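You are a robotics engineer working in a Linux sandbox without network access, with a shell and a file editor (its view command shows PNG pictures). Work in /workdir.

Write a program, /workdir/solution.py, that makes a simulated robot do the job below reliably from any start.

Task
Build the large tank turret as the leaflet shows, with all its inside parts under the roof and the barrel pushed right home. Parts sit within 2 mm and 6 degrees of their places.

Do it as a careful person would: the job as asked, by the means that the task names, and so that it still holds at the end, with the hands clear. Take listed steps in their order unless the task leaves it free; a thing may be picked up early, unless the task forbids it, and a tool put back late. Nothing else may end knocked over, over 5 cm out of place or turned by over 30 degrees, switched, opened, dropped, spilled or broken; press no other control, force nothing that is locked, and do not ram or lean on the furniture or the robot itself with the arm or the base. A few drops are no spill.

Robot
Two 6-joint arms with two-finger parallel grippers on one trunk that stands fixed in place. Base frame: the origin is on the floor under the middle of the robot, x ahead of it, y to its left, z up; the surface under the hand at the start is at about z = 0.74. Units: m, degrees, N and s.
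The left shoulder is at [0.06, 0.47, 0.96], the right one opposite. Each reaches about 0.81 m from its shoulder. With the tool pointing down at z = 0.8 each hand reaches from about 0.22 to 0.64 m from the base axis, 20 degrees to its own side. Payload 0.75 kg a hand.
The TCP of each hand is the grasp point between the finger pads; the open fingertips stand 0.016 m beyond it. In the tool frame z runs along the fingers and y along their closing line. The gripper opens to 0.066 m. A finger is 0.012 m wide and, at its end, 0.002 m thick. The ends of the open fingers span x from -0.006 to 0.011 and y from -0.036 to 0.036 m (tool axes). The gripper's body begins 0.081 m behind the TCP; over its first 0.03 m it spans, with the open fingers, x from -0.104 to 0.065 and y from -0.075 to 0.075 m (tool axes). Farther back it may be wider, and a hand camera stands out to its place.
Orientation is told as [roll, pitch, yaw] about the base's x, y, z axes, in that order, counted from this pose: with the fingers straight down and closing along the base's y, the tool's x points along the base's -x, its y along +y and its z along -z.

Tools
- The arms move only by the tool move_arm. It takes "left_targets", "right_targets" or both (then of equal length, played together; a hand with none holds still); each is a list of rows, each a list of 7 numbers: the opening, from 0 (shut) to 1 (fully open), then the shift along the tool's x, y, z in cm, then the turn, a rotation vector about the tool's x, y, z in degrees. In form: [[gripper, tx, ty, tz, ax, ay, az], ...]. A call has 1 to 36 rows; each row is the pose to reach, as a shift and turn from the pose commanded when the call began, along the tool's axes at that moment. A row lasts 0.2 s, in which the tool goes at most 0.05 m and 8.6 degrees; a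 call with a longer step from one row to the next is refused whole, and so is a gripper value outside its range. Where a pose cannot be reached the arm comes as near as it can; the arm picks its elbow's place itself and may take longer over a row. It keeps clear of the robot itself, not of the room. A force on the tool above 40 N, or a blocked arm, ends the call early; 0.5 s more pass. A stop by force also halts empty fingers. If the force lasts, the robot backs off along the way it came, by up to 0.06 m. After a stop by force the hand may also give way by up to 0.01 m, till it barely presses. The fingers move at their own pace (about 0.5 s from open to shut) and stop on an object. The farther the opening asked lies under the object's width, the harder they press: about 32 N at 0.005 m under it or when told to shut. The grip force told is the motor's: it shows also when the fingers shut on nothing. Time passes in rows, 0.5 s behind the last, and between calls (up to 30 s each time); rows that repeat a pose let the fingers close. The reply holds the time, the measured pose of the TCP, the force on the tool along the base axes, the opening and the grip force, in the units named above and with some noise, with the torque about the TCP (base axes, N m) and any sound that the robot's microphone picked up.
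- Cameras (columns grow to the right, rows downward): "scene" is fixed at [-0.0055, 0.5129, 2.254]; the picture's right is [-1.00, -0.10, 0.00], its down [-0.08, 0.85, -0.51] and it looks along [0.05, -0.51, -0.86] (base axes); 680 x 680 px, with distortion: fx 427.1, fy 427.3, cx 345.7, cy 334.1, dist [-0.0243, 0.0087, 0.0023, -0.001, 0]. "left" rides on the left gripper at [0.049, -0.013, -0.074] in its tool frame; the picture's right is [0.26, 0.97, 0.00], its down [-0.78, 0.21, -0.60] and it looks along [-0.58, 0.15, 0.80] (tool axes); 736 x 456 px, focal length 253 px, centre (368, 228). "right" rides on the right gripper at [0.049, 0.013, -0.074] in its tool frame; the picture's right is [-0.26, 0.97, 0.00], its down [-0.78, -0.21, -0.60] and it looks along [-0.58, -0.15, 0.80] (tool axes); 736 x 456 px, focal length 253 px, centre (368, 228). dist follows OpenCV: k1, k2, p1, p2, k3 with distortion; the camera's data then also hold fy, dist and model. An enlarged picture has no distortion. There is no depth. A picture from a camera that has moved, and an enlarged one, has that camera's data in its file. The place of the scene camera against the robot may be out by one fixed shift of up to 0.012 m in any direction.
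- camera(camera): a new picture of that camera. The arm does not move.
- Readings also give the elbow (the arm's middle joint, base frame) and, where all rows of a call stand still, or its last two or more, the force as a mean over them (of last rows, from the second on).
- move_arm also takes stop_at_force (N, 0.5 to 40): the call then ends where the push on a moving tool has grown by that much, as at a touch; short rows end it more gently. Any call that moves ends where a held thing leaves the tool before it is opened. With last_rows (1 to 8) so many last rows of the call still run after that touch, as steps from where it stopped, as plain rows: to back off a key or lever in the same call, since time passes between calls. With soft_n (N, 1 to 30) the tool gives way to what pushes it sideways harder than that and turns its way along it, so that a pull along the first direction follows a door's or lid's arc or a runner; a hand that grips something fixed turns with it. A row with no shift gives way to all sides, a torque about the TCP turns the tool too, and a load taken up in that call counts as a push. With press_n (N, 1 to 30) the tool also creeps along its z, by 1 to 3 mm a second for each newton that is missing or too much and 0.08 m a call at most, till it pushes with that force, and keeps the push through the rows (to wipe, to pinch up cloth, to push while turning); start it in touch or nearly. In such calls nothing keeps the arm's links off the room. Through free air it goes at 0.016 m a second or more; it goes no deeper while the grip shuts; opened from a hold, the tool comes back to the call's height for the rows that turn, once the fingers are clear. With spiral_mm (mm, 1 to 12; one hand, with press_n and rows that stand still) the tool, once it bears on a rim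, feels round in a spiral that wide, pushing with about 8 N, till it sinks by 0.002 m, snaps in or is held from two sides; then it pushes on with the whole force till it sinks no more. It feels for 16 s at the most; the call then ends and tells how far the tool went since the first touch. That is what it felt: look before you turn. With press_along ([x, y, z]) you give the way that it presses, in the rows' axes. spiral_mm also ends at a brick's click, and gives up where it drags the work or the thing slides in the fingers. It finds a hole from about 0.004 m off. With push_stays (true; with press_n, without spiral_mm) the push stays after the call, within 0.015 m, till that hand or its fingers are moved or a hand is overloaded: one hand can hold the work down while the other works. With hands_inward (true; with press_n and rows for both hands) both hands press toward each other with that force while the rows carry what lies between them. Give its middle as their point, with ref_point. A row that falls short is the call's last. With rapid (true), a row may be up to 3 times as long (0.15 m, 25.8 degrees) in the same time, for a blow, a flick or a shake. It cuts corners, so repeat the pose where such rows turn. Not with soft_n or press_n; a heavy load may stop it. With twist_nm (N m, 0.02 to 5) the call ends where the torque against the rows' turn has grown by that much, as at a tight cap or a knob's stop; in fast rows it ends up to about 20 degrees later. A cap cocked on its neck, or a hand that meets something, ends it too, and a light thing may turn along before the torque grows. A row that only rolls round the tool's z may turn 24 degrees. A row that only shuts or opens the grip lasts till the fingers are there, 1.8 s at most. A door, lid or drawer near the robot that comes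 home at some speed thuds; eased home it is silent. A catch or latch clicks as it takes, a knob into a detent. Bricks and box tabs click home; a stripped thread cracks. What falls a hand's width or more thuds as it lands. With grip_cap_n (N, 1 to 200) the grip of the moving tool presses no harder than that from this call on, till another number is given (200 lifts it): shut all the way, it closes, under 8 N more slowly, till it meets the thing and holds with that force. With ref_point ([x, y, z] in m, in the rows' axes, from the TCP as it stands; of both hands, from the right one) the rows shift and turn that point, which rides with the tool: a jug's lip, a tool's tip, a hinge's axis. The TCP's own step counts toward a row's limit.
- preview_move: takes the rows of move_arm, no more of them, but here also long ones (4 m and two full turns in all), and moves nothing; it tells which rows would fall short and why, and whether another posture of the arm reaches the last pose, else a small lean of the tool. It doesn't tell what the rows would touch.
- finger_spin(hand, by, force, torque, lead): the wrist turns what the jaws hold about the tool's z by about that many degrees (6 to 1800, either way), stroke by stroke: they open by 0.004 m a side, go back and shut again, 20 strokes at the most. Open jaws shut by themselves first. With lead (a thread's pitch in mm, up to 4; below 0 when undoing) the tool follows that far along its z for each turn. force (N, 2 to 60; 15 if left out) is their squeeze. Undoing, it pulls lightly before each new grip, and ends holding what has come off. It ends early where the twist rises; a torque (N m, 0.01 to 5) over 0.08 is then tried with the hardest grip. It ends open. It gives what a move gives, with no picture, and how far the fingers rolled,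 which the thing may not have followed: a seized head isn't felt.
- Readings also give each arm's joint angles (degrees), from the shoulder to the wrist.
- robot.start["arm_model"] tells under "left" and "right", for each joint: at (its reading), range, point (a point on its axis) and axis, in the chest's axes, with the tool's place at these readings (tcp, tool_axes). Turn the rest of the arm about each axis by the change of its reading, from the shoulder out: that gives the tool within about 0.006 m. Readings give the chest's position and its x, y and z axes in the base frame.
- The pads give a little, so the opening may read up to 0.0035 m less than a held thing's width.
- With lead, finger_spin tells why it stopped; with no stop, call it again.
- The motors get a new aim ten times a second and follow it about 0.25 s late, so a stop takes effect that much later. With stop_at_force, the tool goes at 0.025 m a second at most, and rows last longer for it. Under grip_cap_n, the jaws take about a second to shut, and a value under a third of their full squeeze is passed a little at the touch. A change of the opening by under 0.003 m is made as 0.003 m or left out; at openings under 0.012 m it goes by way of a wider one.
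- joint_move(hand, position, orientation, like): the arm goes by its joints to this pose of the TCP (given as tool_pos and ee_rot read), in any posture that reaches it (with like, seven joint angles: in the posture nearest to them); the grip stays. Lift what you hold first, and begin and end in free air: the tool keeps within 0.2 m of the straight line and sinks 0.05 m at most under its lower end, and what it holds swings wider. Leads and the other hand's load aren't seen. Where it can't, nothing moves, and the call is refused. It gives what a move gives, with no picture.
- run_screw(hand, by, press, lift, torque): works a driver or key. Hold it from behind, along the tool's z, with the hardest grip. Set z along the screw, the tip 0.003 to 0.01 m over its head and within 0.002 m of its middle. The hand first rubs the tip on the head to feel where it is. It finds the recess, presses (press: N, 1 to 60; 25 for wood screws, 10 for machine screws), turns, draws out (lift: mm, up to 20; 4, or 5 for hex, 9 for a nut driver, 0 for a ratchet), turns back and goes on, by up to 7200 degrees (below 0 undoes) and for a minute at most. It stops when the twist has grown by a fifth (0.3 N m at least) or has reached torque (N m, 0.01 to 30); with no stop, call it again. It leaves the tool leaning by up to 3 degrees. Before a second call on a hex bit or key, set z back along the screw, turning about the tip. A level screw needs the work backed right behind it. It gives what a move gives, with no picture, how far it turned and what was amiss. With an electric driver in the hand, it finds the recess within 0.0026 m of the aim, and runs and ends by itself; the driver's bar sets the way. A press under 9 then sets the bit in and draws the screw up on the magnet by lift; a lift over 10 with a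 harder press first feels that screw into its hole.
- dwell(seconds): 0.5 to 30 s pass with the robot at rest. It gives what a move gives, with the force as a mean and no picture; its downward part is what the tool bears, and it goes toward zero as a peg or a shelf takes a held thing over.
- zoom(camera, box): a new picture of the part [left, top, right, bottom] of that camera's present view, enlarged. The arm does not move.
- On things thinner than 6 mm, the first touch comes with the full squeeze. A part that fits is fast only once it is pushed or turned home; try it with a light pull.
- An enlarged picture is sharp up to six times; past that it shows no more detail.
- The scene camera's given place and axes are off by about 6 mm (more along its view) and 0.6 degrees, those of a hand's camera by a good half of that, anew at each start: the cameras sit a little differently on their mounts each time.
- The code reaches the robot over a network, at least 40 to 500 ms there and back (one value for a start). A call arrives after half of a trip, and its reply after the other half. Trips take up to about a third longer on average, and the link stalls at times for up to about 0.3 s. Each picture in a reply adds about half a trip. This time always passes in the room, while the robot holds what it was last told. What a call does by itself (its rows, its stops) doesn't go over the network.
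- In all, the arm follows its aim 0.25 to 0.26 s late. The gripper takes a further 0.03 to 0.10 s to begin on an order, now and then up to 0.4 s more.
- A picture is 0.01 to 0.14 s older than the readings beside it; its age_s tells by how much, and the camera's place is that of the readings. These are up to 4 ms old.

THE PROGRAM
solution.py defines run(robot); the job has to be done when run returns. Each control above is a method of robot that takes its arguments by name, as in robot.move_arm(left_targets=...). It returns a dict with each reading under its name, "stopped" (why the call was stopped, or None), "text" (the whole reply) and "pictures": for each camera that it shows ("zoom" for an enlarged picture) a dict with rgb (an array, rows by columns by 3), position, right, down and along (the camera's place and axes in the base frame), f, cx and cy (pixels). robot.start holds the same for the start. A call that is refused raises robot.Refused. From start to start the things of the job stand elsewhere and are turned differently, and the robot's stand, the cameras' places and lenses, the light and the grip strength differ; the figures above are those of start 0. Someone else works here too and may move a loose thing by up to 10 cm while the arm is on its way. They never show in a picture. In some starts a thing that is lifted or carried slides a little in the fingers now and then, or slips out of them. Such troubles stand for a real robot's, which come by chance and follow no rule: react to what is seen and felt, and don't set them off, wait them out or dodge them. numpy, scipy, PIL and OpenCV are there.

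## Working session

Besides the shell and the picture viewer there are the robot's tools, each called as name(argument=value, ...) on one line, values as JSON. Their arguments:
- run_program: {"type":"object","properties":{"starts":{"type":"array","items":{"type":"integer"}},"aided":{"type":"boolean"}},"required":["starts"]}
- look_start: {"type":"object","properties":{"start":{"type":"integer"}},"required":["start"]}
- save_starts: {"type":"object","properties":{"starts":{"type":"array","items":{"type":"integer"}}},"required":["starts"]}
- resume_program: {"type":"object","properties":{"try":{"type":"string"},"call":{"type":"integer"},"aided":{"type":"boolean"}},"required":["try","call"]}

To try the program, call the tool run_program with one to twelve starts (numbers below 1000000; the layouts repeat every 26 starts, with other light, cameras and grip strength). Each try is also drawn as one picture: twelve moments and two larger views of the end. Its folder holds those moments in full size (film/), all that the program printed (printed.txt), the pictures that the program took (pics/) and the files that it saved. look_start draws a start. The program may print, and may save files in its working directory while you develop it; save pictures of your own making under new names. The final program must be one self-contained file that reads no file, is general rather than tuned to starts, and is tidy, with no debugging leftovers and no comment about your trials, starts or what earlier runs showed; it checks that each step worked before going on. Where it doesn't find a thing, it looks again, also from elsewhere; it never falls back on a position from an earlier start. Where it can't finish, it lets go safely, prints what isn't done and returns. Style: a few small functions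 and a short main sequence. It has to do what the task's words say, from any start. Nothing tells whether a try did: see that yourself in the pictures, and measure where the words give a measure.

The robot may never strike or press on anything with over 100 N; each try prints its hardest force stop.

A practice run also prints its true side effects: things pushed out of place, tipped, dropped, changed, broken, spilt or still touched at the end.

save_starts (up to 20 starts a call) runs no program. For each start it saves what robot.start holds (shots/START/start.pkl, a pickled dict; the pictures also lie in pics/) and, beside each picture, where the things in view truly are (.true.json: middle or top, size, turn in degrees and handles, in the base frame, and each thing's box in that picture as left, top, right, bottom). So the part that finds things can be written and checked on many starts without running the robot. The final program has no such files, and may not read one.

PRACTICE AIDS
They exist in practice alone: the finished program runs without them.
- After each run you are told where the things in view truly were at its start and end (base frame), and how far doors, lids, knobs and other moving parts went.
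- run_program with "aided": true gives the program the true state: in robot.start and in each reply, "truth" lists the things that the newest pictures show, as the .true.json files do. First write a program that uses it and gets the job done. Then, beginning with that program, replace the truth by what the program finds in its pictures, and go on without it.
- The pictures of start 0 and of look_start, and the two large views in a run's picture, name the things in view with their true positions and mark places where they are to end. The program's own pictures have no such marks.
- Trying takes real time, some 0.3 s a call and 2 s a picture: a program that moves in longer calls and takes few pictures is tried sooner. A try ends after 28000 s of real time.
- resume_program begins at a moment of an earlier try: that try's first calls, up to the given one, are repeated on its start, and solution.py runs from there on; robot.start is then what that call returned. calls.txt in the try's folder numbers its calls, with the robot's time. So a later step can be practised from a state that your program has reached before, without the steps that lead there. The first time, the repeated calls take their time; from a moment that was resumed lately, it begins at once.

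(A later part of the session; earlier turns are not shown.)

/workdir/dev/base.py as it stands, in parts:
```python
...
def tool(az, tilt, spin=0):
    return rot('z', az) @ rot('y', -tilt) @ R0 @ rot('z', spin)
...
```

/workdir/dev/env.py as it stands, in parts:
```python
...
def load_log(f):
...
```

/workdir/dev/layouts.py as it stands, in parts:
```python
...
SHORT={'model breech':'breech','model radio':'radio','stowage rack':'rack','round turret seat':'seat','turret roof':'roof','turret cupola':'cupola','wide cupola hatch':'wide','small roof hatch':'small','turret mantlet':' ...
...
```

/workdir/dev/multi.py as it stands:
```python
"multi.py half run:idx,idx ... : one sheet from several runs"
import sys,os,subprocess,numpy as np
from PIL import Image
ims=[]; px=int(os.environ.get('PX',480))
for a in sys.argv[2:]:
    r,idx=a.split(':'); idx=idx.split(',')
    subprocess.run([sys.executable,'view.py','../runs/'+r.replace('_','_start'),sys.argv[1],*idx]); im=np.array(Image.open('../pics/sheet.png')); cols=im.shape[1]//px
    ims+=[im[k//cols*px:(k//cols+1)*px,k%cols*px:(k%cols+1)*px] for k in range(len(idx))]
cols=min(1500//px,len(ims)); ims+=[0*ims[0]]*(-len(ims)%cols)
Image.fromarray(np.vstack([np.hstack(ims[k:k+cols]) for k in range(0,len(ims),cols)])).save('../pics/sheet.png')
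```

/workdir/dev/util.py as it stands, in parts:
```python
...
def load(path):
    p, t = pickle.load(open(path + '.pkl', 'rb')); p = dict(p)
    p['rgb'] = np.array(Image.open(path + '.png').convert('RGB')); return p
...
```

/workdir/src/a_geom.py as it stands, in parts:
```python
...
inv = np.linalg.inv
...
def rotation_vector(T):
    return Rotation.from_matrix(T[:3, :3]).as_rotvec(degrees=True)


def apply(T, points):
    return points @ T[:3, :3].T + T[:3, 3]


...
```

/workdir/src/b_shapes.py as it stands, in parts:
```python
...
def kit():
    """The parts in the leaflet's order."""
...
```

View /workdir/pics/sheet.png

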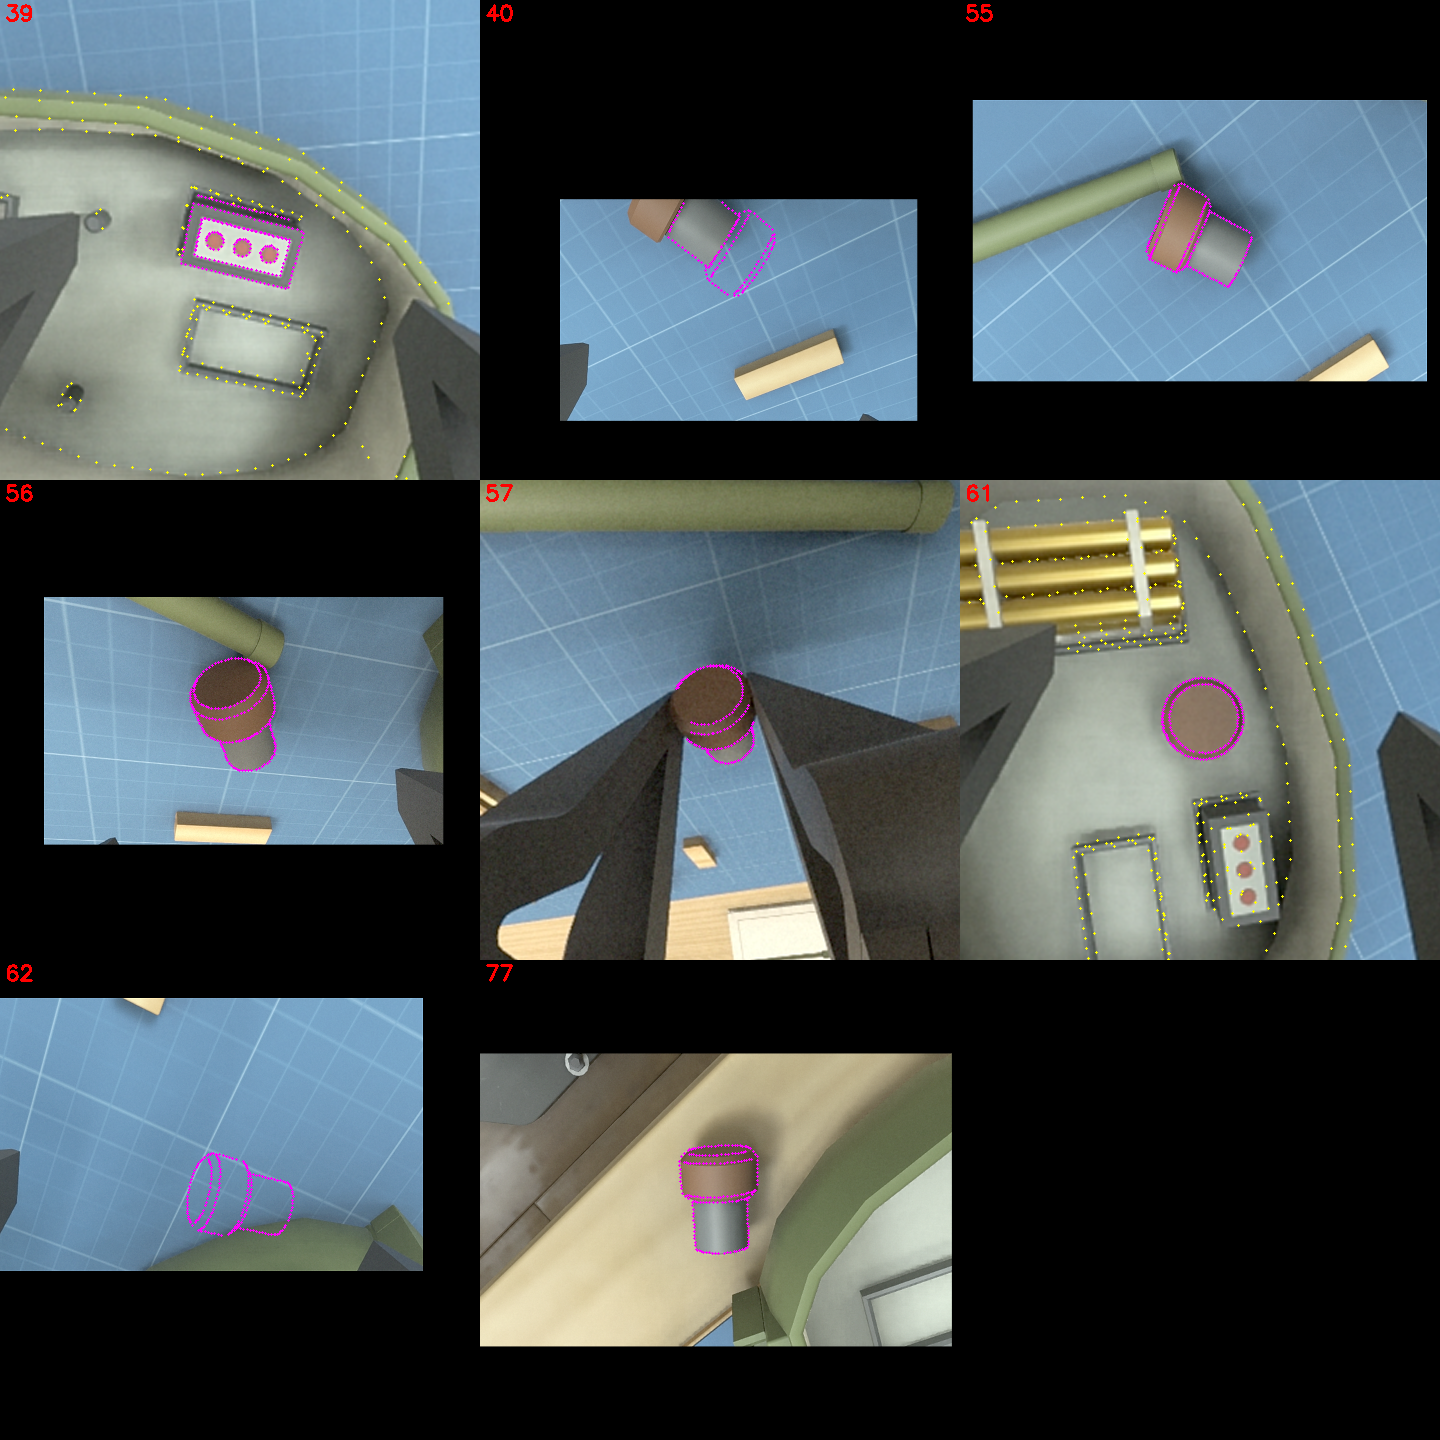

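```bash
cd /workdir/dev; python3 - <<'E'
from env import *
arms,pics,notes,B=load_log('../runs/033_start3')
for i,p in enumerate(pics[:41]):
    if i>=22: print(i,p.arm.side,p.call,p.tool[:3,3].round(),[ (n,(np.array(x['centre'])*1000).round().tolist(),x['tilt'],round(x['yaw'])) for n,x in p.truth or [] if n in('seat','shell')])
for w,k,i in notes:
    if 24<i<30 and w in('pick','gripped','sight','push','said'): print(w,i,{a:(b[:3,3] if isinstance(b,np.ndarray) and b.shape==(4,4) else b) for a,b in k.items()})
E
python3 multi.py 150 033_3:27,28,29
```

```text
22 left 61 [450.  89. 905.] [('seat', [441.0, 91.0, 761.0], 0, -50), ('seat', [435.0, 47.0, 761.0], 0, -13), ('shell', [540.0, 49.0, 773.0], 0, -90)]
23 left 64 [448.  47. 905.] [('seat', [441.0, 91.0, 761.0], 0, -50), ('seat', [435.0, 47.0, 761.0], 0, -13), ('shell', [540.0, 49.0, 773.0], 0, -90)]
24 left 66 [336. 110. 904.] [('shell', [540.0, 49.0, 773.0], 0, -90)]
25 left 68 [617. 217. 900.] [('shell', [540.0, 49.0, 773.0], 0, -90)]
26 left 71 [324. 112. 833.] [('shell', [540.0, 49.0, 773.0], 0, -90)]
27 left 81 [509. 239. 797.] [('shell', [540.0, 49.0, 773.0], 0, -90)]
28 left 91 [548. 138. 843.] [('shell', [540.0, 49.0, 773.0], 0, -90)]
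29 left 111 [422. 284. 808.] [('shell', [384.0, 196.0, 783.0], 2, -110)]
30 left 123 [511. 238. 835.] [('shell', [385.0, 193.0, 776.0], 3, -110)]
31 left 132 [414. 254. 847.] [('seat', [404.0, 45.0, 759.0], 90, -61), ('shell', [385.0, 193.0, 776.0], 3, -110)]
32 left 137 [412. 254. 801.] [('shell', [385.0, 193.0, 776.0], 3, -110)]
33 left 150 [411. 253. 840.] [('seat', [404.0, 45.0, 759.0], 90, -61), ('shell', [385.0, 193.0, 776.0], 2, -109)]
34 left 152 [631. 205. 828.] [('seat', [404.0, 45.0, 759.0], 90, -61), ('shell', [385.0, 193.0, 776.0], 2, -109)]
35 left 163 [519. 258. 794.] [('shell', [385.0, 193.0, 776.0], 2, -109)]
36 left 174 [518. 263. 827.] [('shell', [385.0, 192.0, 773.0], 0, -109)]
37 left 184 [410. 166. 844.] [('seat', [404.0, 45.0, 759.0], 90, -61), ('shell', [385.0, 192.0, 773.0], 0, -109)]
38 left 188 [411. 167. 794.] [('seat', [404.0, 45.0, 759.0], 90, -61), ('shell', [385.0, 192.0, 773.0], 0, -109)]
39 left 198 [410. 167. 833.] [('seat', [404.0, 45.0, 759.0], 90, -61), ('shell', [386.0, 192.0, 773.0], 0, -109)]
40 left 200 [441.  50. 829.] [('seat', [404.0, 45.0, 759.0], 90, -61), ('shell', [386.0, 192.0, 773.0], 0, -109)]
said 25 {'call': 69, 'text': ["left joints allow a turn about the tool's z of: [80.0, -270.0]"], 'stopped': None}
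said 25 {'call': 70, 'text': ["left joints allow a turn about the tool's z of: [80.0, -270.0]"], 'stopped': None}
pick 26 {'part': 'rack', 'was': array([335.73, 112.12, 747.56]), 'T': array([336.5 , 111.15, 747.18]), 'score': np.float64(0.4515613204022607), 'grip': array([ 0. ,  3.5, 37. ])}
said 26 {'call': 72, 'text': ["left joints allow a turn about the tool's z of: [80.0, -270.0]"], 'stopped': None}
said 26 {'call': 73, 'text': ["left joints allow a turn about the tool's z of: [80.0, -260.0]"], 'stopped': None}
said 26 {'call': 74, 'text': ["left joints allow a turn about the tool's z of: [80.0, -260.0]"], 'stopped': None}
said 26 {'call': 75, 'text': ["left joints allow a turn about the tool's z of: [80.0, -260.0]"], 'stopped': None}
said 26 {'call': 76, 'text': ["left joints allow a turn about the tool's z of: [80.0, -260.0]"], 'stopped': None}
gripped 26 {'opening': 24.2, 'width': np.float64(25.5), 'miss': array([ 0.22, -0.33,  0.06])}
said 26 {'call': 77, 'text': ["left joints allow a turn about the tool's z of: [80.0, -260.0]"], 'stopped': None}
said 26 {'call': 78, 'text': ["left joints allow a turn about the tool's z of: [220.0, -120.0]"], 'stopped': None}
said 26 {'call': 79, 'text': ["left joints allow a turn about the tool's z of: [290.0, -50.0]"], 'stopped': None}
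said 26 {'call': 80, 'text': ["left joints allow a turn about the tool's z of: [290.0, -50.0]"], 'stopped': None}
sight 27 {'part': 'rack', 'was': array([508.56, 235.28, 759.8 ]), 'T': array([508.6 , 235.9 , 759.96]), 'score': np.float64(0.5230264923811667), 'opening': 24.2}
said 27 {'call': 82, 'text': ["left joints allow a turn about the tool's z of: [290.0, -50.0]"], 'stopped': None}
said 27 {'call': 83, 'text': ["left joints allow a turn about the tool's z of: [290.0, -50.0]"], 'stopped': None}
said 27 {'call': 84, 'text': ["left joints allow a turn about the tool's z of: [290.0, -50.0]"], 'stopped': None}
push 27 {'lag': np.float64(0.20973629704928953), 'off': array([-1.17, -0.91, -0.21]), 'force': [1.1, 0.2, 1.3]}
said 27 {'call': 85, 'text': ["left joints allow a turn about the tool's z of: [290.0, -50.0]"], 'stopped': None}
said 27 {'call': 86, 'text': ["left joints allow a turn about the tool's z of: [290.0, -50.0]"], 'stopped': None}
said 27 {'call': 87, 'text': ["left joints allow a turn about the tool's z of: [290.0, -50.0]"], 'stopped': None}
said 27 {'call': 88, 'text': ["left joints allow a turn about the tool's z of: [290.0, -50.0]"], 'stopped': None}
said 27 {'call': 89, 'text': ["left joints allow a turn about the tool's z of: [210.0, -130.0]"], 'stopped': None}
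said 27 {'call': 90, 'text': ["left joints allow a turn about the tool's z of: [210.0, -130.0]"], 'stopped': None}
pick 28 {'part': 'shell', 'was': array([546.24,  60.34, 748.56]), 'T': array([546.02,  60.52, 748.84]), 'score': np.float64(0.6064170671978456), 'grip': array([-86.42,   2.56,  46.84])}
said 28 {'call': 92, 'text': ["left joints allow a turn about the tool's z of: [210.0, -130.0]"], 'stopped': None}
said 28 {'call': 93, 'text': ["left joints allow a turn about the tool's z of: [210.0, -130.0]"], 'stopped': None}
said 28 {'call': 94, 'text': ["left joints allow a turn about the tool's z of: [210.0, -130.0]"], 'stopped': None}
said 28 {'call': 95, 'text': ["left joints allow a turn about the tool's z of: [210.0, -130.0]"], 'stopped': None}
said 28 {'call': 96, 'text': ["left joints allow a turn about the tool's z of: [210.0, -130.0]"], 'stopped': None}
said 28 {'call': 97, 'text': ["left joints allow a turn about the tool's z of: [210.0, -130.0]"], 'stopped': None}
said 28 {'call': 98, 'text': ["left joints allow a turn about the tool's z of: [210.0, -130.0]"], 'stopped': None}
said 28 {'call': 99, 'text': ["left joints allow a turn about the tool's z of: [210.0, -130.0]"], 'stopped': None}
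said 28 {'call': 100, 'text': ["left joints allow a turn about the tool's z of: [210.0, -130.0]"], 'stopped': None}
said 28 {'call': 101, 'text': ["left joints allow a turn about the tool's z of: [210.0, -130.0]"], 'stopped': None}
said 28 {'call': 102, 'text': ["left joints allow a turn about the tool's z of: [210.0, -130.0]"], 'stopped': None}
said 28 {'call': 103, 'text': ["left joints allow a turn about the tool's z of: [210.0, -130.0]"], 'stopped': None}
said 28 {'call': 104, 'text': ["left joints allow a turn about the tool's z of: [210.0, -130.0]"], 'stopped': None}
said 28 {'call': 105, 'text': ["left joints allow a turn about the tool's z of: [210.0, -130.0]"], 'stopped': None}
said 28 {'call': 106, 'text': ["left joints allow a turn about the tool's z of: [210.0, -130.0]"], 'stopped': None}
said 28 {'call': 107, 'text': ["left joints allow a turn about the tool's z of: [210.0, -130.0]"], 'stopped': None}
gripped 28 {'opening': 6.4, 'width': np.int64(6), 'miss': array([-0.51, -1.32,  0.25])}
said 28 {'call': 108, 'text': ["left joints allow a turn about the tool's z of: [210.0, -130.0]"], 'stopped': None}
said 28 {'call': 109, 'text': ["left joints allow a turn about the tool's z of: [190.0, -150.0]"], 'stopped': None}
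said 28 {'call': 110, 'text': ["left joints allow a turn about the tool's z of: [200.0, -150.0]"], 'stopped': None}
sight 29 {'part': 'shell', 'was': array([390.82, 203.49, 761.5 ]), 'T': array([391.82, 205.89, 758.4 ]), 'score': np.float64(0.5373763777621714), 'opening': 6.2}
said 29 {'call': 112, 'text': ["left joints allow a turn about the tool's z of: [200.0, -150.0]"], 'stopped': None}
said 29 {'call': 113, 'text': ["left joints allow a turn about the tool's z of: [200.0, -150.0]"], 'stopped': None}
said 29 {'call': 114, 'text': ["left joints allow a turn about the tool's z of: [200.0, -150.0]"], 'stopped': None}
push 29 {'lag': np.float64(1.5686668981733192), 'off': array([-0.12, -0.46, -1.57]), 'force': [-2.9, 2.1, 1.1]}
said 29 {'call': 115, 'text': ["left joints allow a turn about the tool's z of: [200.0, -150.0]"], 'stopped': None}
push 29 {'lag': np.float64(0.5844046904770721), 'off': array([-1.18, -0.05, -0.58]), 'force': [1.2, 0.0, 0.6]}
said 29 {'call': 116, 'text': ["left joints allow a turn about the tool's z of: [200.0, -150.0]"], 'stopped': None}
push 29 {'lag': np.float64(0.3884285834745924), 'off': array([-1.27,  0.48, -0.39]), 'force': [-0.8, 0.8, 1.4]}
said 29 {'call': 117, 'text': ["left joints allow a turn about the tool's z of: [200.0, -150.0]"], 'stopped': None}
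push 29 {'lag': np.float64(0.3565204698763864), 'off': array([-1.24,  0.33, -0.36]), 'force': [-0.9, 0.2, 0.8]}
said 29 {'call': 118, 'text': ["left joints allow a turn about the tool's z of: [200.0, -150.0]"], 'stopped': None}
said 29 {'call': 119, 'text': ["left joints allow a turn about the tool's z of: [200.0, -150.0]"], 'stopped': None}
said 29 {'call': 120, 'text': ["left joints allow a turn about the tool's z of: [190.0, -150.0]"], 'stopped': None}
said 29 {'call': 121, 'text': ["left joints allow a turn about the tool's z of: [190.0, -150.0]"], 'stopped': None}
said 29 {'call': 122, 'text': ["left joints allow a turn about the tool's z of: [290.0, -50.0]"], 'stopped': None}
```

View /workdir/pics/sheet.png

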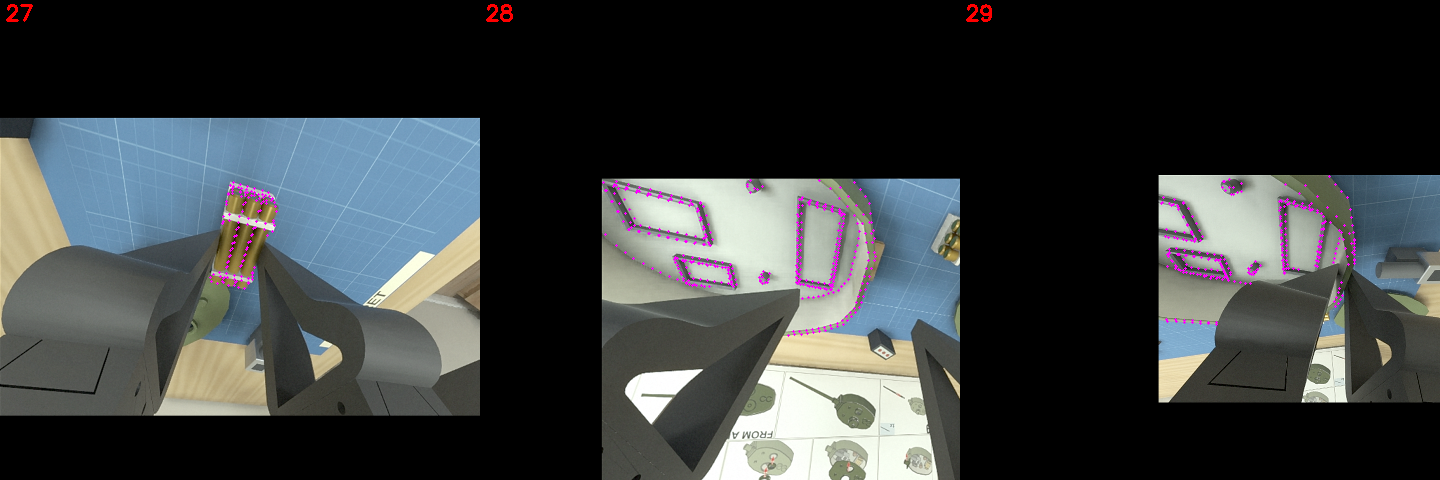

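```bash
cd /workdir/dev; python3 - <<'E'
from env import *
for f in sorted(glob.glob('../runs/03[13]_start*')):
    try: L=pickle.load(open(f+'/log.pkl','rb'))
    except Exception as e: continue
    out=''; tr=None
    for w,k in L['log']:
        if w=='truth': tr=[x for x in (k['things'] if isinstance(k,dict) else k) if SHORT.get(x['name'])=='shell']
        if w=='pick' and k['part']=='shell': g=k['grip']
        if w=='sight' and k['part']=='shell':
            out+=f" g{g[:2,3].round()} rot{rotation_vector(inv(k['was'])@k['T']).round(1)} dz{(k['T']-k['was'])[2,3]:.1f} truth {[(round(x['centre'][2]*1000),x['tilt']) for x in tr]}"
    print(f[8:],out)
E
```

```text
031_start11 
031_start13  g[-87.  -4.] rot[ 0.1  0.1 -0.1] dz-0.2 truth [(780, 4)]
031_start19  g[-86.   3.] rot[ 1.1  3.2 -0.6] dz-7.0 truth [(778, 3)]
031_start2  g[-86.   3.] rot[ 0.3  4.1 -0.4] dz-6.4 truth [(780, 4)]
031_start21  g[-86.   3.] rot[-0.9  3.1 -0.3] dz-5.7 truth [(780, 4)]
031_start22  g[-87.  -5.] rot[ 8.  -0.3 -3.7] dz1.5 truth [(796, 17)]
031_start5  g[-86.   3.] rot[-0.6  3.1 -0.2] dz-6.1 truth [(780, 4)]
031_start6  g[-86.   2.] rot[-0.9 -0.3 -0.3] dz-2.5 truth [(781, 5)]
033_start0  g[-86.  21.] rot[ 4.  -1.9 -4.4] dz2.8 truth [(782, 3)]
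033_start1  g[-86.   3.] rot[-0.9  1.7 -0.9] dz-5.9 truth [(780, 4)]
033_start10  g[-86.   3.] rot[-0.6  3.  -0.6] dz-5.6 truth [(779, 4)]
033_start11  g[-86.   3.] rot[ 0.2  4.1 -0.1] dz-5.5 truth [(780, 4)]
033_start12  g[ 10. -60.] rot[ 1.2 -1.3 -2.4] dz-7.3 truth [(779, 5)]
033_start22  g[-87.  -5.] rot[ 2.7 -0.5  0.8] dz-5.1 truth [(780, 4)]
033_start25  g[-86.   3.] rot[-0.4  3.4 -0.6] dz-5.3 truth [(780, 4)]
033_start3  g[-86.   3.] rot[ 0.1  1.6 -0.6] dz-3.1 truth [(783, 2)]
033_start4  g[-87.  -4.] rot[ 2.  -4.   0.4] dz-8.1 truth [(777, 2)]
033_start7  g[-86.   3.] rot[-0.1  3.4 -0.1] dz-5.0 truth [(779, 4)]
033_start8  g[-86.   3.] rot[-0.2  3.9 -0.2] dz-5.5 truth [(780, 4)]
033_start9  g[-86.   3.] rot[ 0.   4.2 -0.1] dz-6.6 truth [(780, 4)]
```

```bash
cd /workdir/dev; python3 events.py ../runs/033_start12 | cut -c1-420; python3 multi.py 60 033_12:66,67,68,72,75,80,81,82,89
```

```text
033_start12: site7 P(seat) P(seat) P(shell) sight#31[7.9mm 3deg s0.33]
  rack@136: P I-0.0  check#35[1.5mm 0deg s0.29]
  radio@166: Pw I0.5 
  seat@193: P I-0.8 
  seat@218: P I-2.2 
  breech@248: P I-0.6 
  mantlet@269: P P pick#54[4.1mm 0deg s0.78]w I-1.5  check#57[1.7mm 0deg s0.64]
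  roof@324: P I0.7 
  small hatch@353: P pick#64[5.0mm 3deg s0.65] P pick#66[5.1mm 3deg s0.74]ww I3.9 ww I4.0 www I3.9 www I3.5 www I3.3 ww I3.5  !!#73 the small hatch does not go in!! P pick#74[5.6mm 0deg s0.75]www I1.5 
  cupola@516: P P pick#80[4.6mm 0deg s0.59]ww I5.6 www I5.6 ww I5.0 www I5.6 ww I5.4 www I5.4  !!#87 the cupola does not go in!! Pww I1.5 
  wide hatch@673: P P pick#94[4.6mm 0deg s0.77]ww I1.0 
  barrel@725: P watch#99[1mm s0.28] watch#100[29mm s0.29] watch#101[15mm s0.25] !!#101 the turret is no longer where it was!! search#116(shell>shell 0.20) P watch#120[6mm s0.29] watch#121[5mm s0.20] !!#121 the turret is no longer where it was!! P watch#139[4mm s0.42] watch#140[3mm s0.24] !!#140 the turret is no longer where it was!! P !!#156 there is no way to take the barrel!! !!#156 there is no way to take the barr
```

View /workdir/pics/sheet.png

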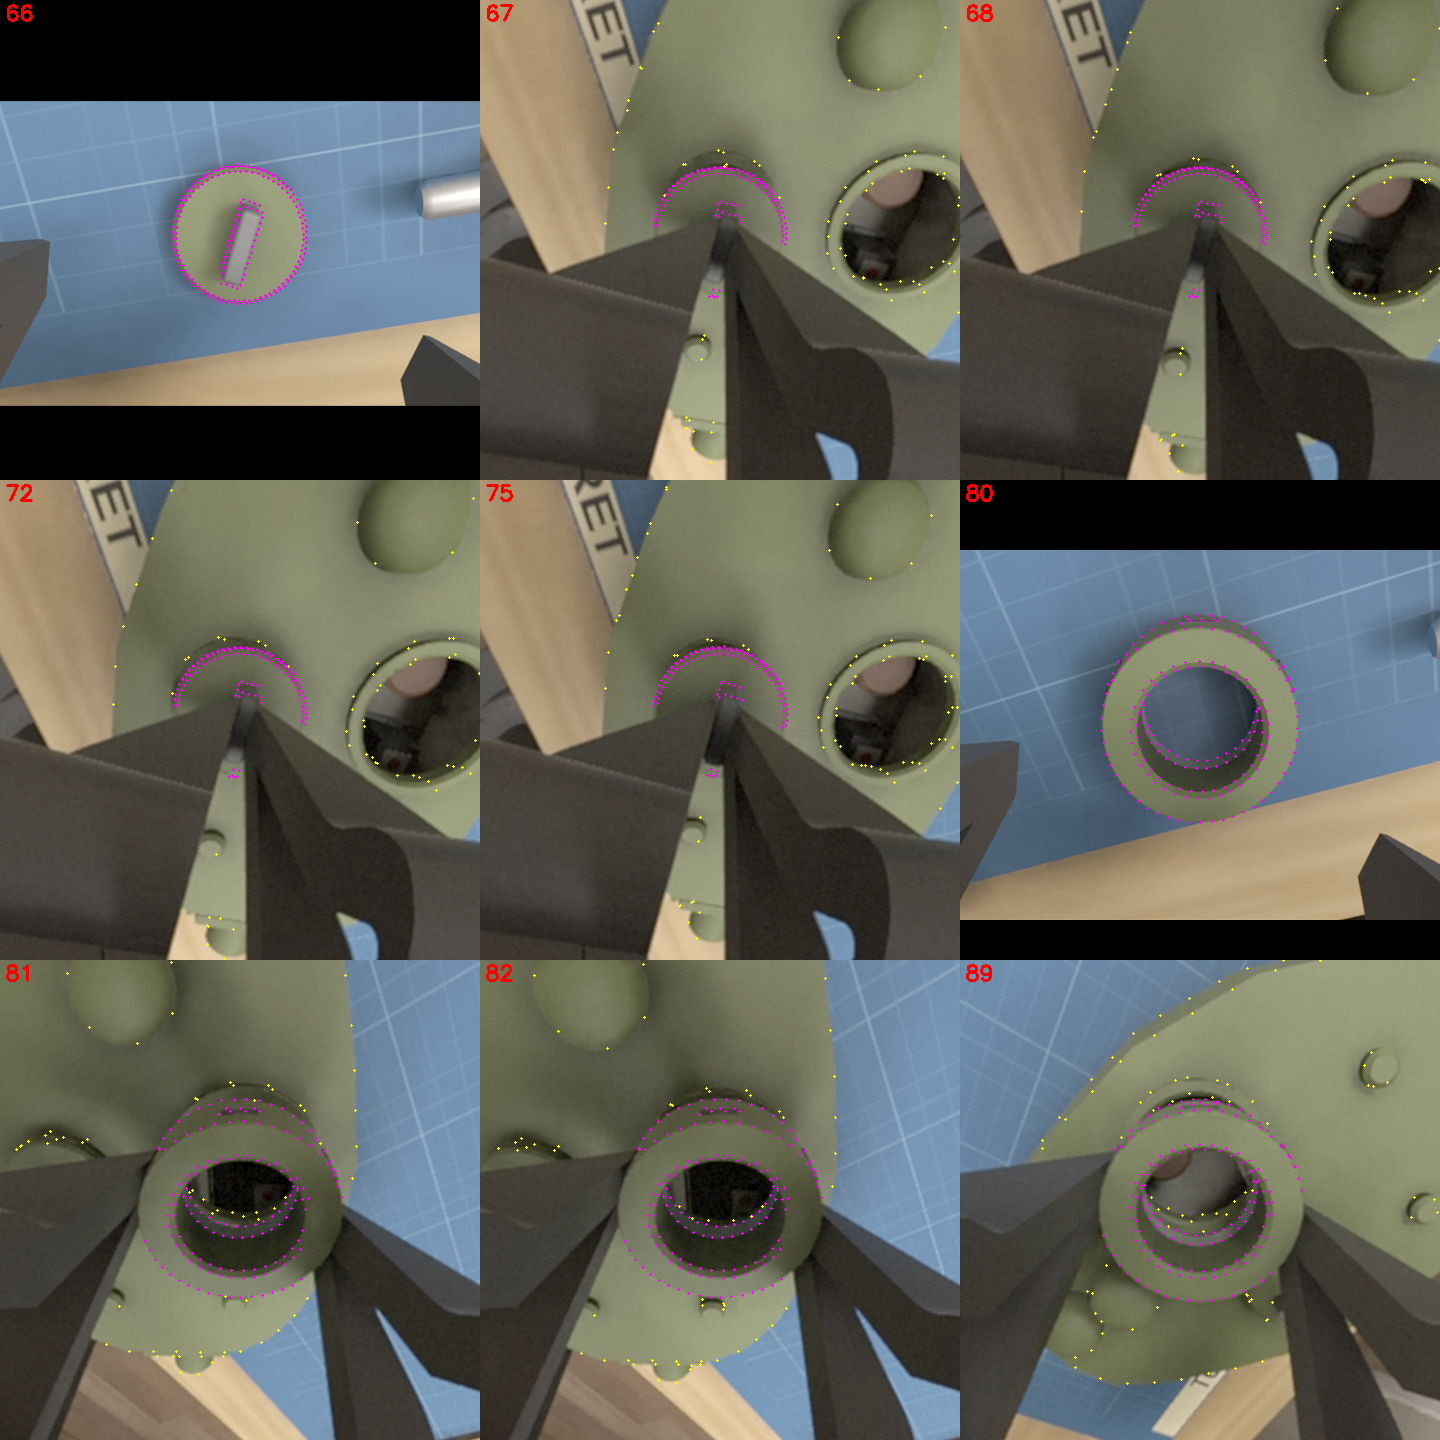

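```bash
cd /workdir/dev; python3 - <<'E'
from env import *
arms,pics,notes,B=load_log('../runs/033_start12')
K={p.name:p for p in kit()}
print(B, [a.offsets for a in arms])
for w,k,i in notes:
    if 57<=i<98 and w in('pick','sight','check','watch'):
        n=k.get('part','shell'); t=[(np.array(x['centre'])*1000,x['tilt']) for m,x in pics[i].truth or [] if m==n]
        est=apply(k['T'],K[n].mesh.middle)
        print(w,i,n,pics[i].arm.side[0],est.round(1),'err',(est-t[0][0]).round(1) if t else '', 'tilt',round(np.degrees(np.arccos(k['T'][2,2])),1), t and t[0][1],round(k['score'],2))
    if 57<=i<98 and w=='insert': print('   ',k)
E
```

```text
[[  1.    -0.01   0.   533.62]
 [  0.01   1.     0.     2.22]
 [  0.     0.     1.   747.43]
 [  0.     0.     0.     1.  ]] [array([ 2.45, -0.35, -0.31, -5.16,  3.12,  0.54]), array([ 1.8 ,  0.39, -0.46, -4.36, -0.1 ,  0.59])]
watch 57 shell l [438.8 206.9 772.4] err [-4.2  1.9 -0.6] tilt 0.0 0 0.53
check 57 mantlet l [388.4 114.6 773.2] err [-2.6  1.6 -1.8] tilt 2.9 1 0.64
watch 58 shell l [438.7 207.  772.7] err [-4.3  2.  -0.3] tilt 0.8 0 0.49
pick 59 roof l [597.9 382.8 762.4] err [-6.1  3.8  2.4] tilt 0.5 0 0.52
sight 60 roof l [440.1 211.8 822.1] err [-5.9  0.8  0.1] tilt 0.8 0 0.51
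sight 61 roof l [440.7 211.2 811.6] err [-5.3  1.2  0.6] tilt 0.7 0 0.6
    {'part': 'roof', 'short': np.float64(0.73787551099133)}
watch 62 shell l [438.7 207.  772.4] err [-4.3  2.  -0.6] tilt 0.0 0 0
watch 63 shell l [438.9 206.8 772. ] err [-4.1  1.8 -1. ] tilt 0.4 0 0.46
check 63 roof l [441.3 210.9 804.1] err [-4.7  1.9  0.1] tilt 0.9 0 0.57
pick 64 small hatch r [ 380.3 -265.4  753.5] err [ 3.3  4.6 -1.5] tilt 35.2 33 0.65
sight 65 small hatch r [412.5  -0.1 761.2] err [-3.5  2.9  3.2] tilt 1.1 2 0.72
pick 66 small hatch l [418.5  -0.8 756.8] err [-0.5  1.2 -0.2] tilt 0.1 0 0.74
sight 67 small hatch l [413.6 218.2 825. ] err [-4.4  2.2  4. ] tilt 0.3 0 0.4
watch 67 shell l [439.8 206.4 773.7] err [-4.2  1.4  0.7] tilt 0.4 0 0.5
sight 68 small hatch l [414.  219.1 817.9] err [-4.   2.1  3.9] tilt 0.6 1 0.35
watch 68 shell l [439.7 206.8 773.8] err [-4.3  1.8  0.8] tilt 0.6 0 0.54
    {'part': 'small hatch', 'short': np.float64(3.8957041507973145)}
sight 69 small hatch l [414.6 218.5 819.6] err [-4.4  1.5  3.6] tilt 0.6 0 0.39
watch 69 shell l [439.7 206.4 773.5] err [-4.3  2.4  0.5] tilt 0.5 0 0.55
    {'part': 'small hatch', 'short': np.float64(4.0468336564536)}
sight 70 small hatch l [412.8 219.4 817.2] err [-5.2  1.4  4.2] tilt 0.7 0 0.39
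watch 70 shell l [439.3 206.3 773.4] err [-4.7  2.3  0.4] tilt 0.5 0 0.56
    {'part': 'small hatch', 'short': np.float64(3.9171404662371287)}
sight 71 small hatch l [413.7 219.8 815.2] err [-4.3  1.8  3.2] tilt 0.6 0 0.36
watch 71 shell l [439.4 206.9 773.6] err [-4.6  2.9  0.6] tilt 0.7 0 0.54
    {'part': 'small hatch', 'short': np.float64(3.4822743639523424)}
sight 72 small hatch l [416.5 218.1 816.6] err [-4.5  2.1  3.6] tilt 0.7 0 0.42
watch 72 shell l [440.7 206.5 773.6] err [-3.3  2.5  0.6] tilt 0.5 0 0.56
    {'part': 'small hatch', 'short': np.float64(3.3272798308598794)}
sight 73 small hatch l [414.1 219.7 817.3] err [-4.9  1.7  3.3] tilt 0.6 0 0.41
watch 73 shell l [441.3 205.5 773.4] err [-4.7  1.5  0.4] tilt 0.4 0 0.53
    {'part': 'small hatch', 'short': np.float64(3.4589018320000378)}
pick 74 small hatch l [420.1  -3.2 756.8] err [-0.9  0.8 -0.2] tilt 0.1 0 0.75
sight 75 small hatch l [416.8 219.6 827. ] err [-4.2  1.6  1. ] tilt 3.8 1 0.4
watch 75 shell l [441.3 206.1 773.6] err [-3.7  2.1  0.6] tilt 0.6 0 0.57
sight 76 small hatch l [416.  219.4 817.2] err [-5.   1.4  1.2] tilt 0.6 4 0.36
watch 76 shell l [441.  205.9 773.6] err [-4.   1.9  0.6] tilt 0.6 0 0.58
    {'part': 'small hatch', 'short': np.float64(1.5120557386745759)}
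watch 77 shell l [442.  206.2 773.8] err [-4.   2.2  0.8] tilt 0.4 0 0.5
check 77 small hatch l [416.4 217.6 808.8] err [-4.6  0.6  0.8] tilt 0.3 0 0.42
pick 78 cupola r [ 560.3 -361.6  757.8] err [ 0.3  2.4 -1.2] tilt 0.1 0 0.58
sight 79 cupola r [413.3   8.9 770. ] err [-3.7  2.9  3. ] tilt 0.1 0 0.47
pick 80 cupola l [417.8  11.5 758. ] err [-1.2  1.5 -1. ] tilt 0.4 0 0.59
sight 81 cupola l [468.5 199.9 826.8] err [-4.5  1.9  0.8] tilt 0.6 1 0.33
watch 81 shell l [442.  206.  773.4] err [-4.   2.   0.4] tilt 0.5 0 0.48
sight 82 cupola l [469.5 199.  822.2] err [-4.5  2.   0.2] tilt 0.5 1 0.3
watch 82 shell l [442.  205.3 773.3] err [-4.   1.3  0.3] tilt 0.4 0 0.42
    {'part': 'cupola', 'short': np.float64(5.5947132036602625)}
sight 83 cupola l [470.1 198.6 819.5] err [-4.9  1.6  0.5] tilt 0.5 1 0.26
watch 83 shell l [441.8 205.5 772.9] err [-4.2  1.5 -0.1] tilt 0.5 0 0.42
    {'part': 'cupola', 'short': np.float64(5.609141012168834)}
sight 84 cupola l [469.6 198.7 819.4] err [-4.4  1.7  0.4] tilt 0.6 0 0.27
watch 84 shell l [441.7 206.1 773.3] err [-4.3  2.1  0.3] tilt 0.5 0 0.45
    {'part': 'cupola', 'short': np.float64(5.027184887321596)}
sight 85 cupola l [469.3 197.  820. ] err [-4.7  2.  -0. ] tilt 0.4 0 0.28
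watch 85 shell l [442.5 205.  773.1] err [-4.5  2.   0.1] tilt 0.5 0 0.48
    {'part': 'cupola', 'short': np.float64(5.560967030143274)}
sight 86 cupola l [468.4 196.1 818.7] err [-4.6  1.1  0.7] tilt 0.7 0 0.27
watch 86 shell l [442.8 204.5 773.2] err [-4.2  1.5  0.2] tilt 0.5 0 0.46
    {'part': 'cupola', 'short': np.float64(5.430839189886342)}
sight 87 cupola l [474.2 197.  821.6] err [-4.8  2.   0.6] tilt 0.6 0 0.29
watch 87 shell l [442.7 204.7 773.1] err [-4.3  1.7  0.1] tilt 0.5 0 0.46
    {'part': 'cupola', 'short': np.float64(5.443735141817001)}
pick 88 cupola l [417.9  11.9 758.1] err [-1.1  0.9 -0.9] tilt 0.3 0 0.57
sight 89 cupola l [467.9 199.9 827.6] err [-4.1  1.9  0.6] tilt 0.9 1 0.44
watch 89 shell l [442.4 204.8 773.1] err [-4.6  1.8  0.1] tilt 0.6 0 0.5
sight 90 cupola l [468.1 198.4 816.7] err [-4.9  1.4  0.7] tilt 0.9 1 0.39
watch 90 shell l [442.5 204.6 772.8] err [-4.5  1.6 -0.2] tilt 0.5 0 0.51
    {'part': 'cupola', 'short': np.float64(1.458363160900717)}
watch 91 shell l [443.8 203.7 773.2] err [-4.2  1.7  0.2] tilt 0.2 0 0.48
check 91 cupola l [470.6 196.6 809.8] err [-4.4  1.6 -0.2] tilt 1.4 0 0.35
pick 92 wide hatch r [ 598.2 -247.5  757.9] err [ 0.2  2.5 -0.1] tilt 0.1 0 0.78
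sight 93 wide hatch r [413.4  11.  771.4] err [-3.6  2.   2.4] tilt 0.2 1 0.75
pick 94 wide hatch l [416.8  10.1 758.1] err [-1.2  1.1  0.1] tilt 0.1 0 0.77
sight 95 wide hatch l [469.3 197.1 842.6] err [-4.7  1.1  1.6] tilt 1.2 0 0.45
watch 95 shell l [443.5 203.7 773.4] err [-4.5  1.7  0.4] tilt 0.4 0 0.45
sight 96 wide hatch l [472.8 196.3 833.7] err [-4.2  1.3  0.7] tilt 0.5 1 0.48
watch 96 shell l [443.8 203.8 773.2] err [-4.2  1.8  0.2] tilt 0.5 0 0.46
    {'part': 'wide hatch', 'short': np.float64(1.0290696758767126)}
watch 97 shell l [445.4 203.5 772.3] err [-3.6  2.5 -0.7] tilt 0.3 0 0.43
check 97 wide hatch l [472.1 195.6 824.3] err [-3.9  2.6 -0.7] tilt 0.7 0 0.3
```

```bash
cd /workdir/dev; python3 - <<'E'
from env import *
arms,pics,notes,B=load_log('../runs/033_start12')
for w,k,i in notes:
    if 82<=i<86 or i==90:
        if w in('push','wiggle'): print(w,i,round(k['lag'],1),k['off'].round(1),k.get('force',''))
        if w=='nudge': print('n%.1f'%k['miss'],end=' ')
        if w=='insert': print('   ',k)
print(pics[82].tool, pics[82].readings, pics[90].tool, pics[90].readings)
E
PX=700 python3 multi.py 50 033_12:83,85,90,91
```

```text
n2.4 n1.3 n0.9 n0.4 push 82 5.5 [-0.4 -0.5 -5.5] [-6.2, 5.6, -0.1]
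push 82 5.3 [-1.3 -0.3 -5.3] [-6.8, 4.3, 2.0]
wiggle 82 5.3 [-0.8 -0.  -5.3] 
push 82 5.1 [-1.1  0.5 -5.1] [0.9, -1.5, 1.0]
wiggle 82 5.6 [-0.1  0.7 -5.6] 
    {'part': 'cupola', 'short': np.float64(5.5947132036602625)}
n1.6 n0.9 n1.1 n0.6 push 83 5.8 [-1.6  0.7 -5.8] [6.2, -4.1, -0.4]
wiggle 83 5.9 [-0.7  0.6 -5.9] 
push 83 5.8 [-1.1  0.9 -5.8] [-2.5, 1.0, 2.1]
wiggle 83 5.6 [ 0.4  1.5 -5.6] 
push 83 5.6 [ 0.3  1.3 -5.6] [3.6, -3.0, 1.8]
wiggle 83 5.6 [ 0.3  1.2 -5.6] 
    {'part': 'cupola', 'short': np.float64(5.609141012168834)}
n2.4 n1.0 n0.4 push 84 5.4 [-0.   0.6 -5.4] [0.2, -0.4, 0.0]
push 84 5.2 [-0.5  1.1 -5.2] [-2.4, 1.3, 2.0]
wiggle 84 5.4 [-0.8  1.8 -5.4] 
push 84 5.3 [-1.   2.2 -5.3] [-1.2, 0.1, 1.9]
wiggle 84 5.0 [-0.8  2.3 -5. ] 
    {'part': 'cupola', 'short': np.float64(5.027184887321596)}
n1.6 n0.6 push 85 5.8 [-1.1  1.  -5.8] [4.7, -4.2, 0.5]
wiggle 85 5.3 [ 0.2  0.  -5.3] 
push 85 5.4 [-0.2  0.1 -5.4] [-3.1, 1.7, 1.9]
wiggle 85 5.4 [ 0.2  0.4 -5.4] 
push 85 5.6 [-0.3  0.2 -5.6] [-6.0, 4.2, -0.1]
wiggle 85 5.6 [-0.9 -0.2 -5.6] 
    {'part': 'cupola', 'short': np.float64(5.560967030143274)}
n2.0 n0.9 n0.4 push 90 4.0 [ 1.2 -0.4 -4. ] [-1.9, 1.5, -1.3]
push 90 1.4 [-0.5  0.3 -1.4] [-5.0, 3.6, -0.4]
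push 90 1.4 [-0.7  0.2 -1.4] [-5.7, 3.6, 1.3]
wiggle 90 1.4 [-1.3  1.3 -1.4] 
push 90 1.3 [-1.3  1.2 -1.3] [0.0, 0.2, 1.3]
wiggle 90 1.5 [-1.3  1.6 -1.5] 
    {'part': 'cupola', 'short': np.float64(1.458363160900717)}
[[  0.69   0.72  -0.   465.63]
 [  0.72  -0.69   0.01 195.35]
 [  0.    -0.01  -1.   829.93]
 [  0.     0.     0.     1.  ]] [-36.62  36.23  81.81   5.36  59.78  99.12] [[  0.27  -0.96   0.03 466.96]
 [ -0.95  -0.27  -0.12 202.98]
 [  0.12   0.    -0.99 828.98]
 [  0.     0.     0.     1.  ]] [ -33.72   32.7    88.83   -0.84   51.06 -134.47]
```

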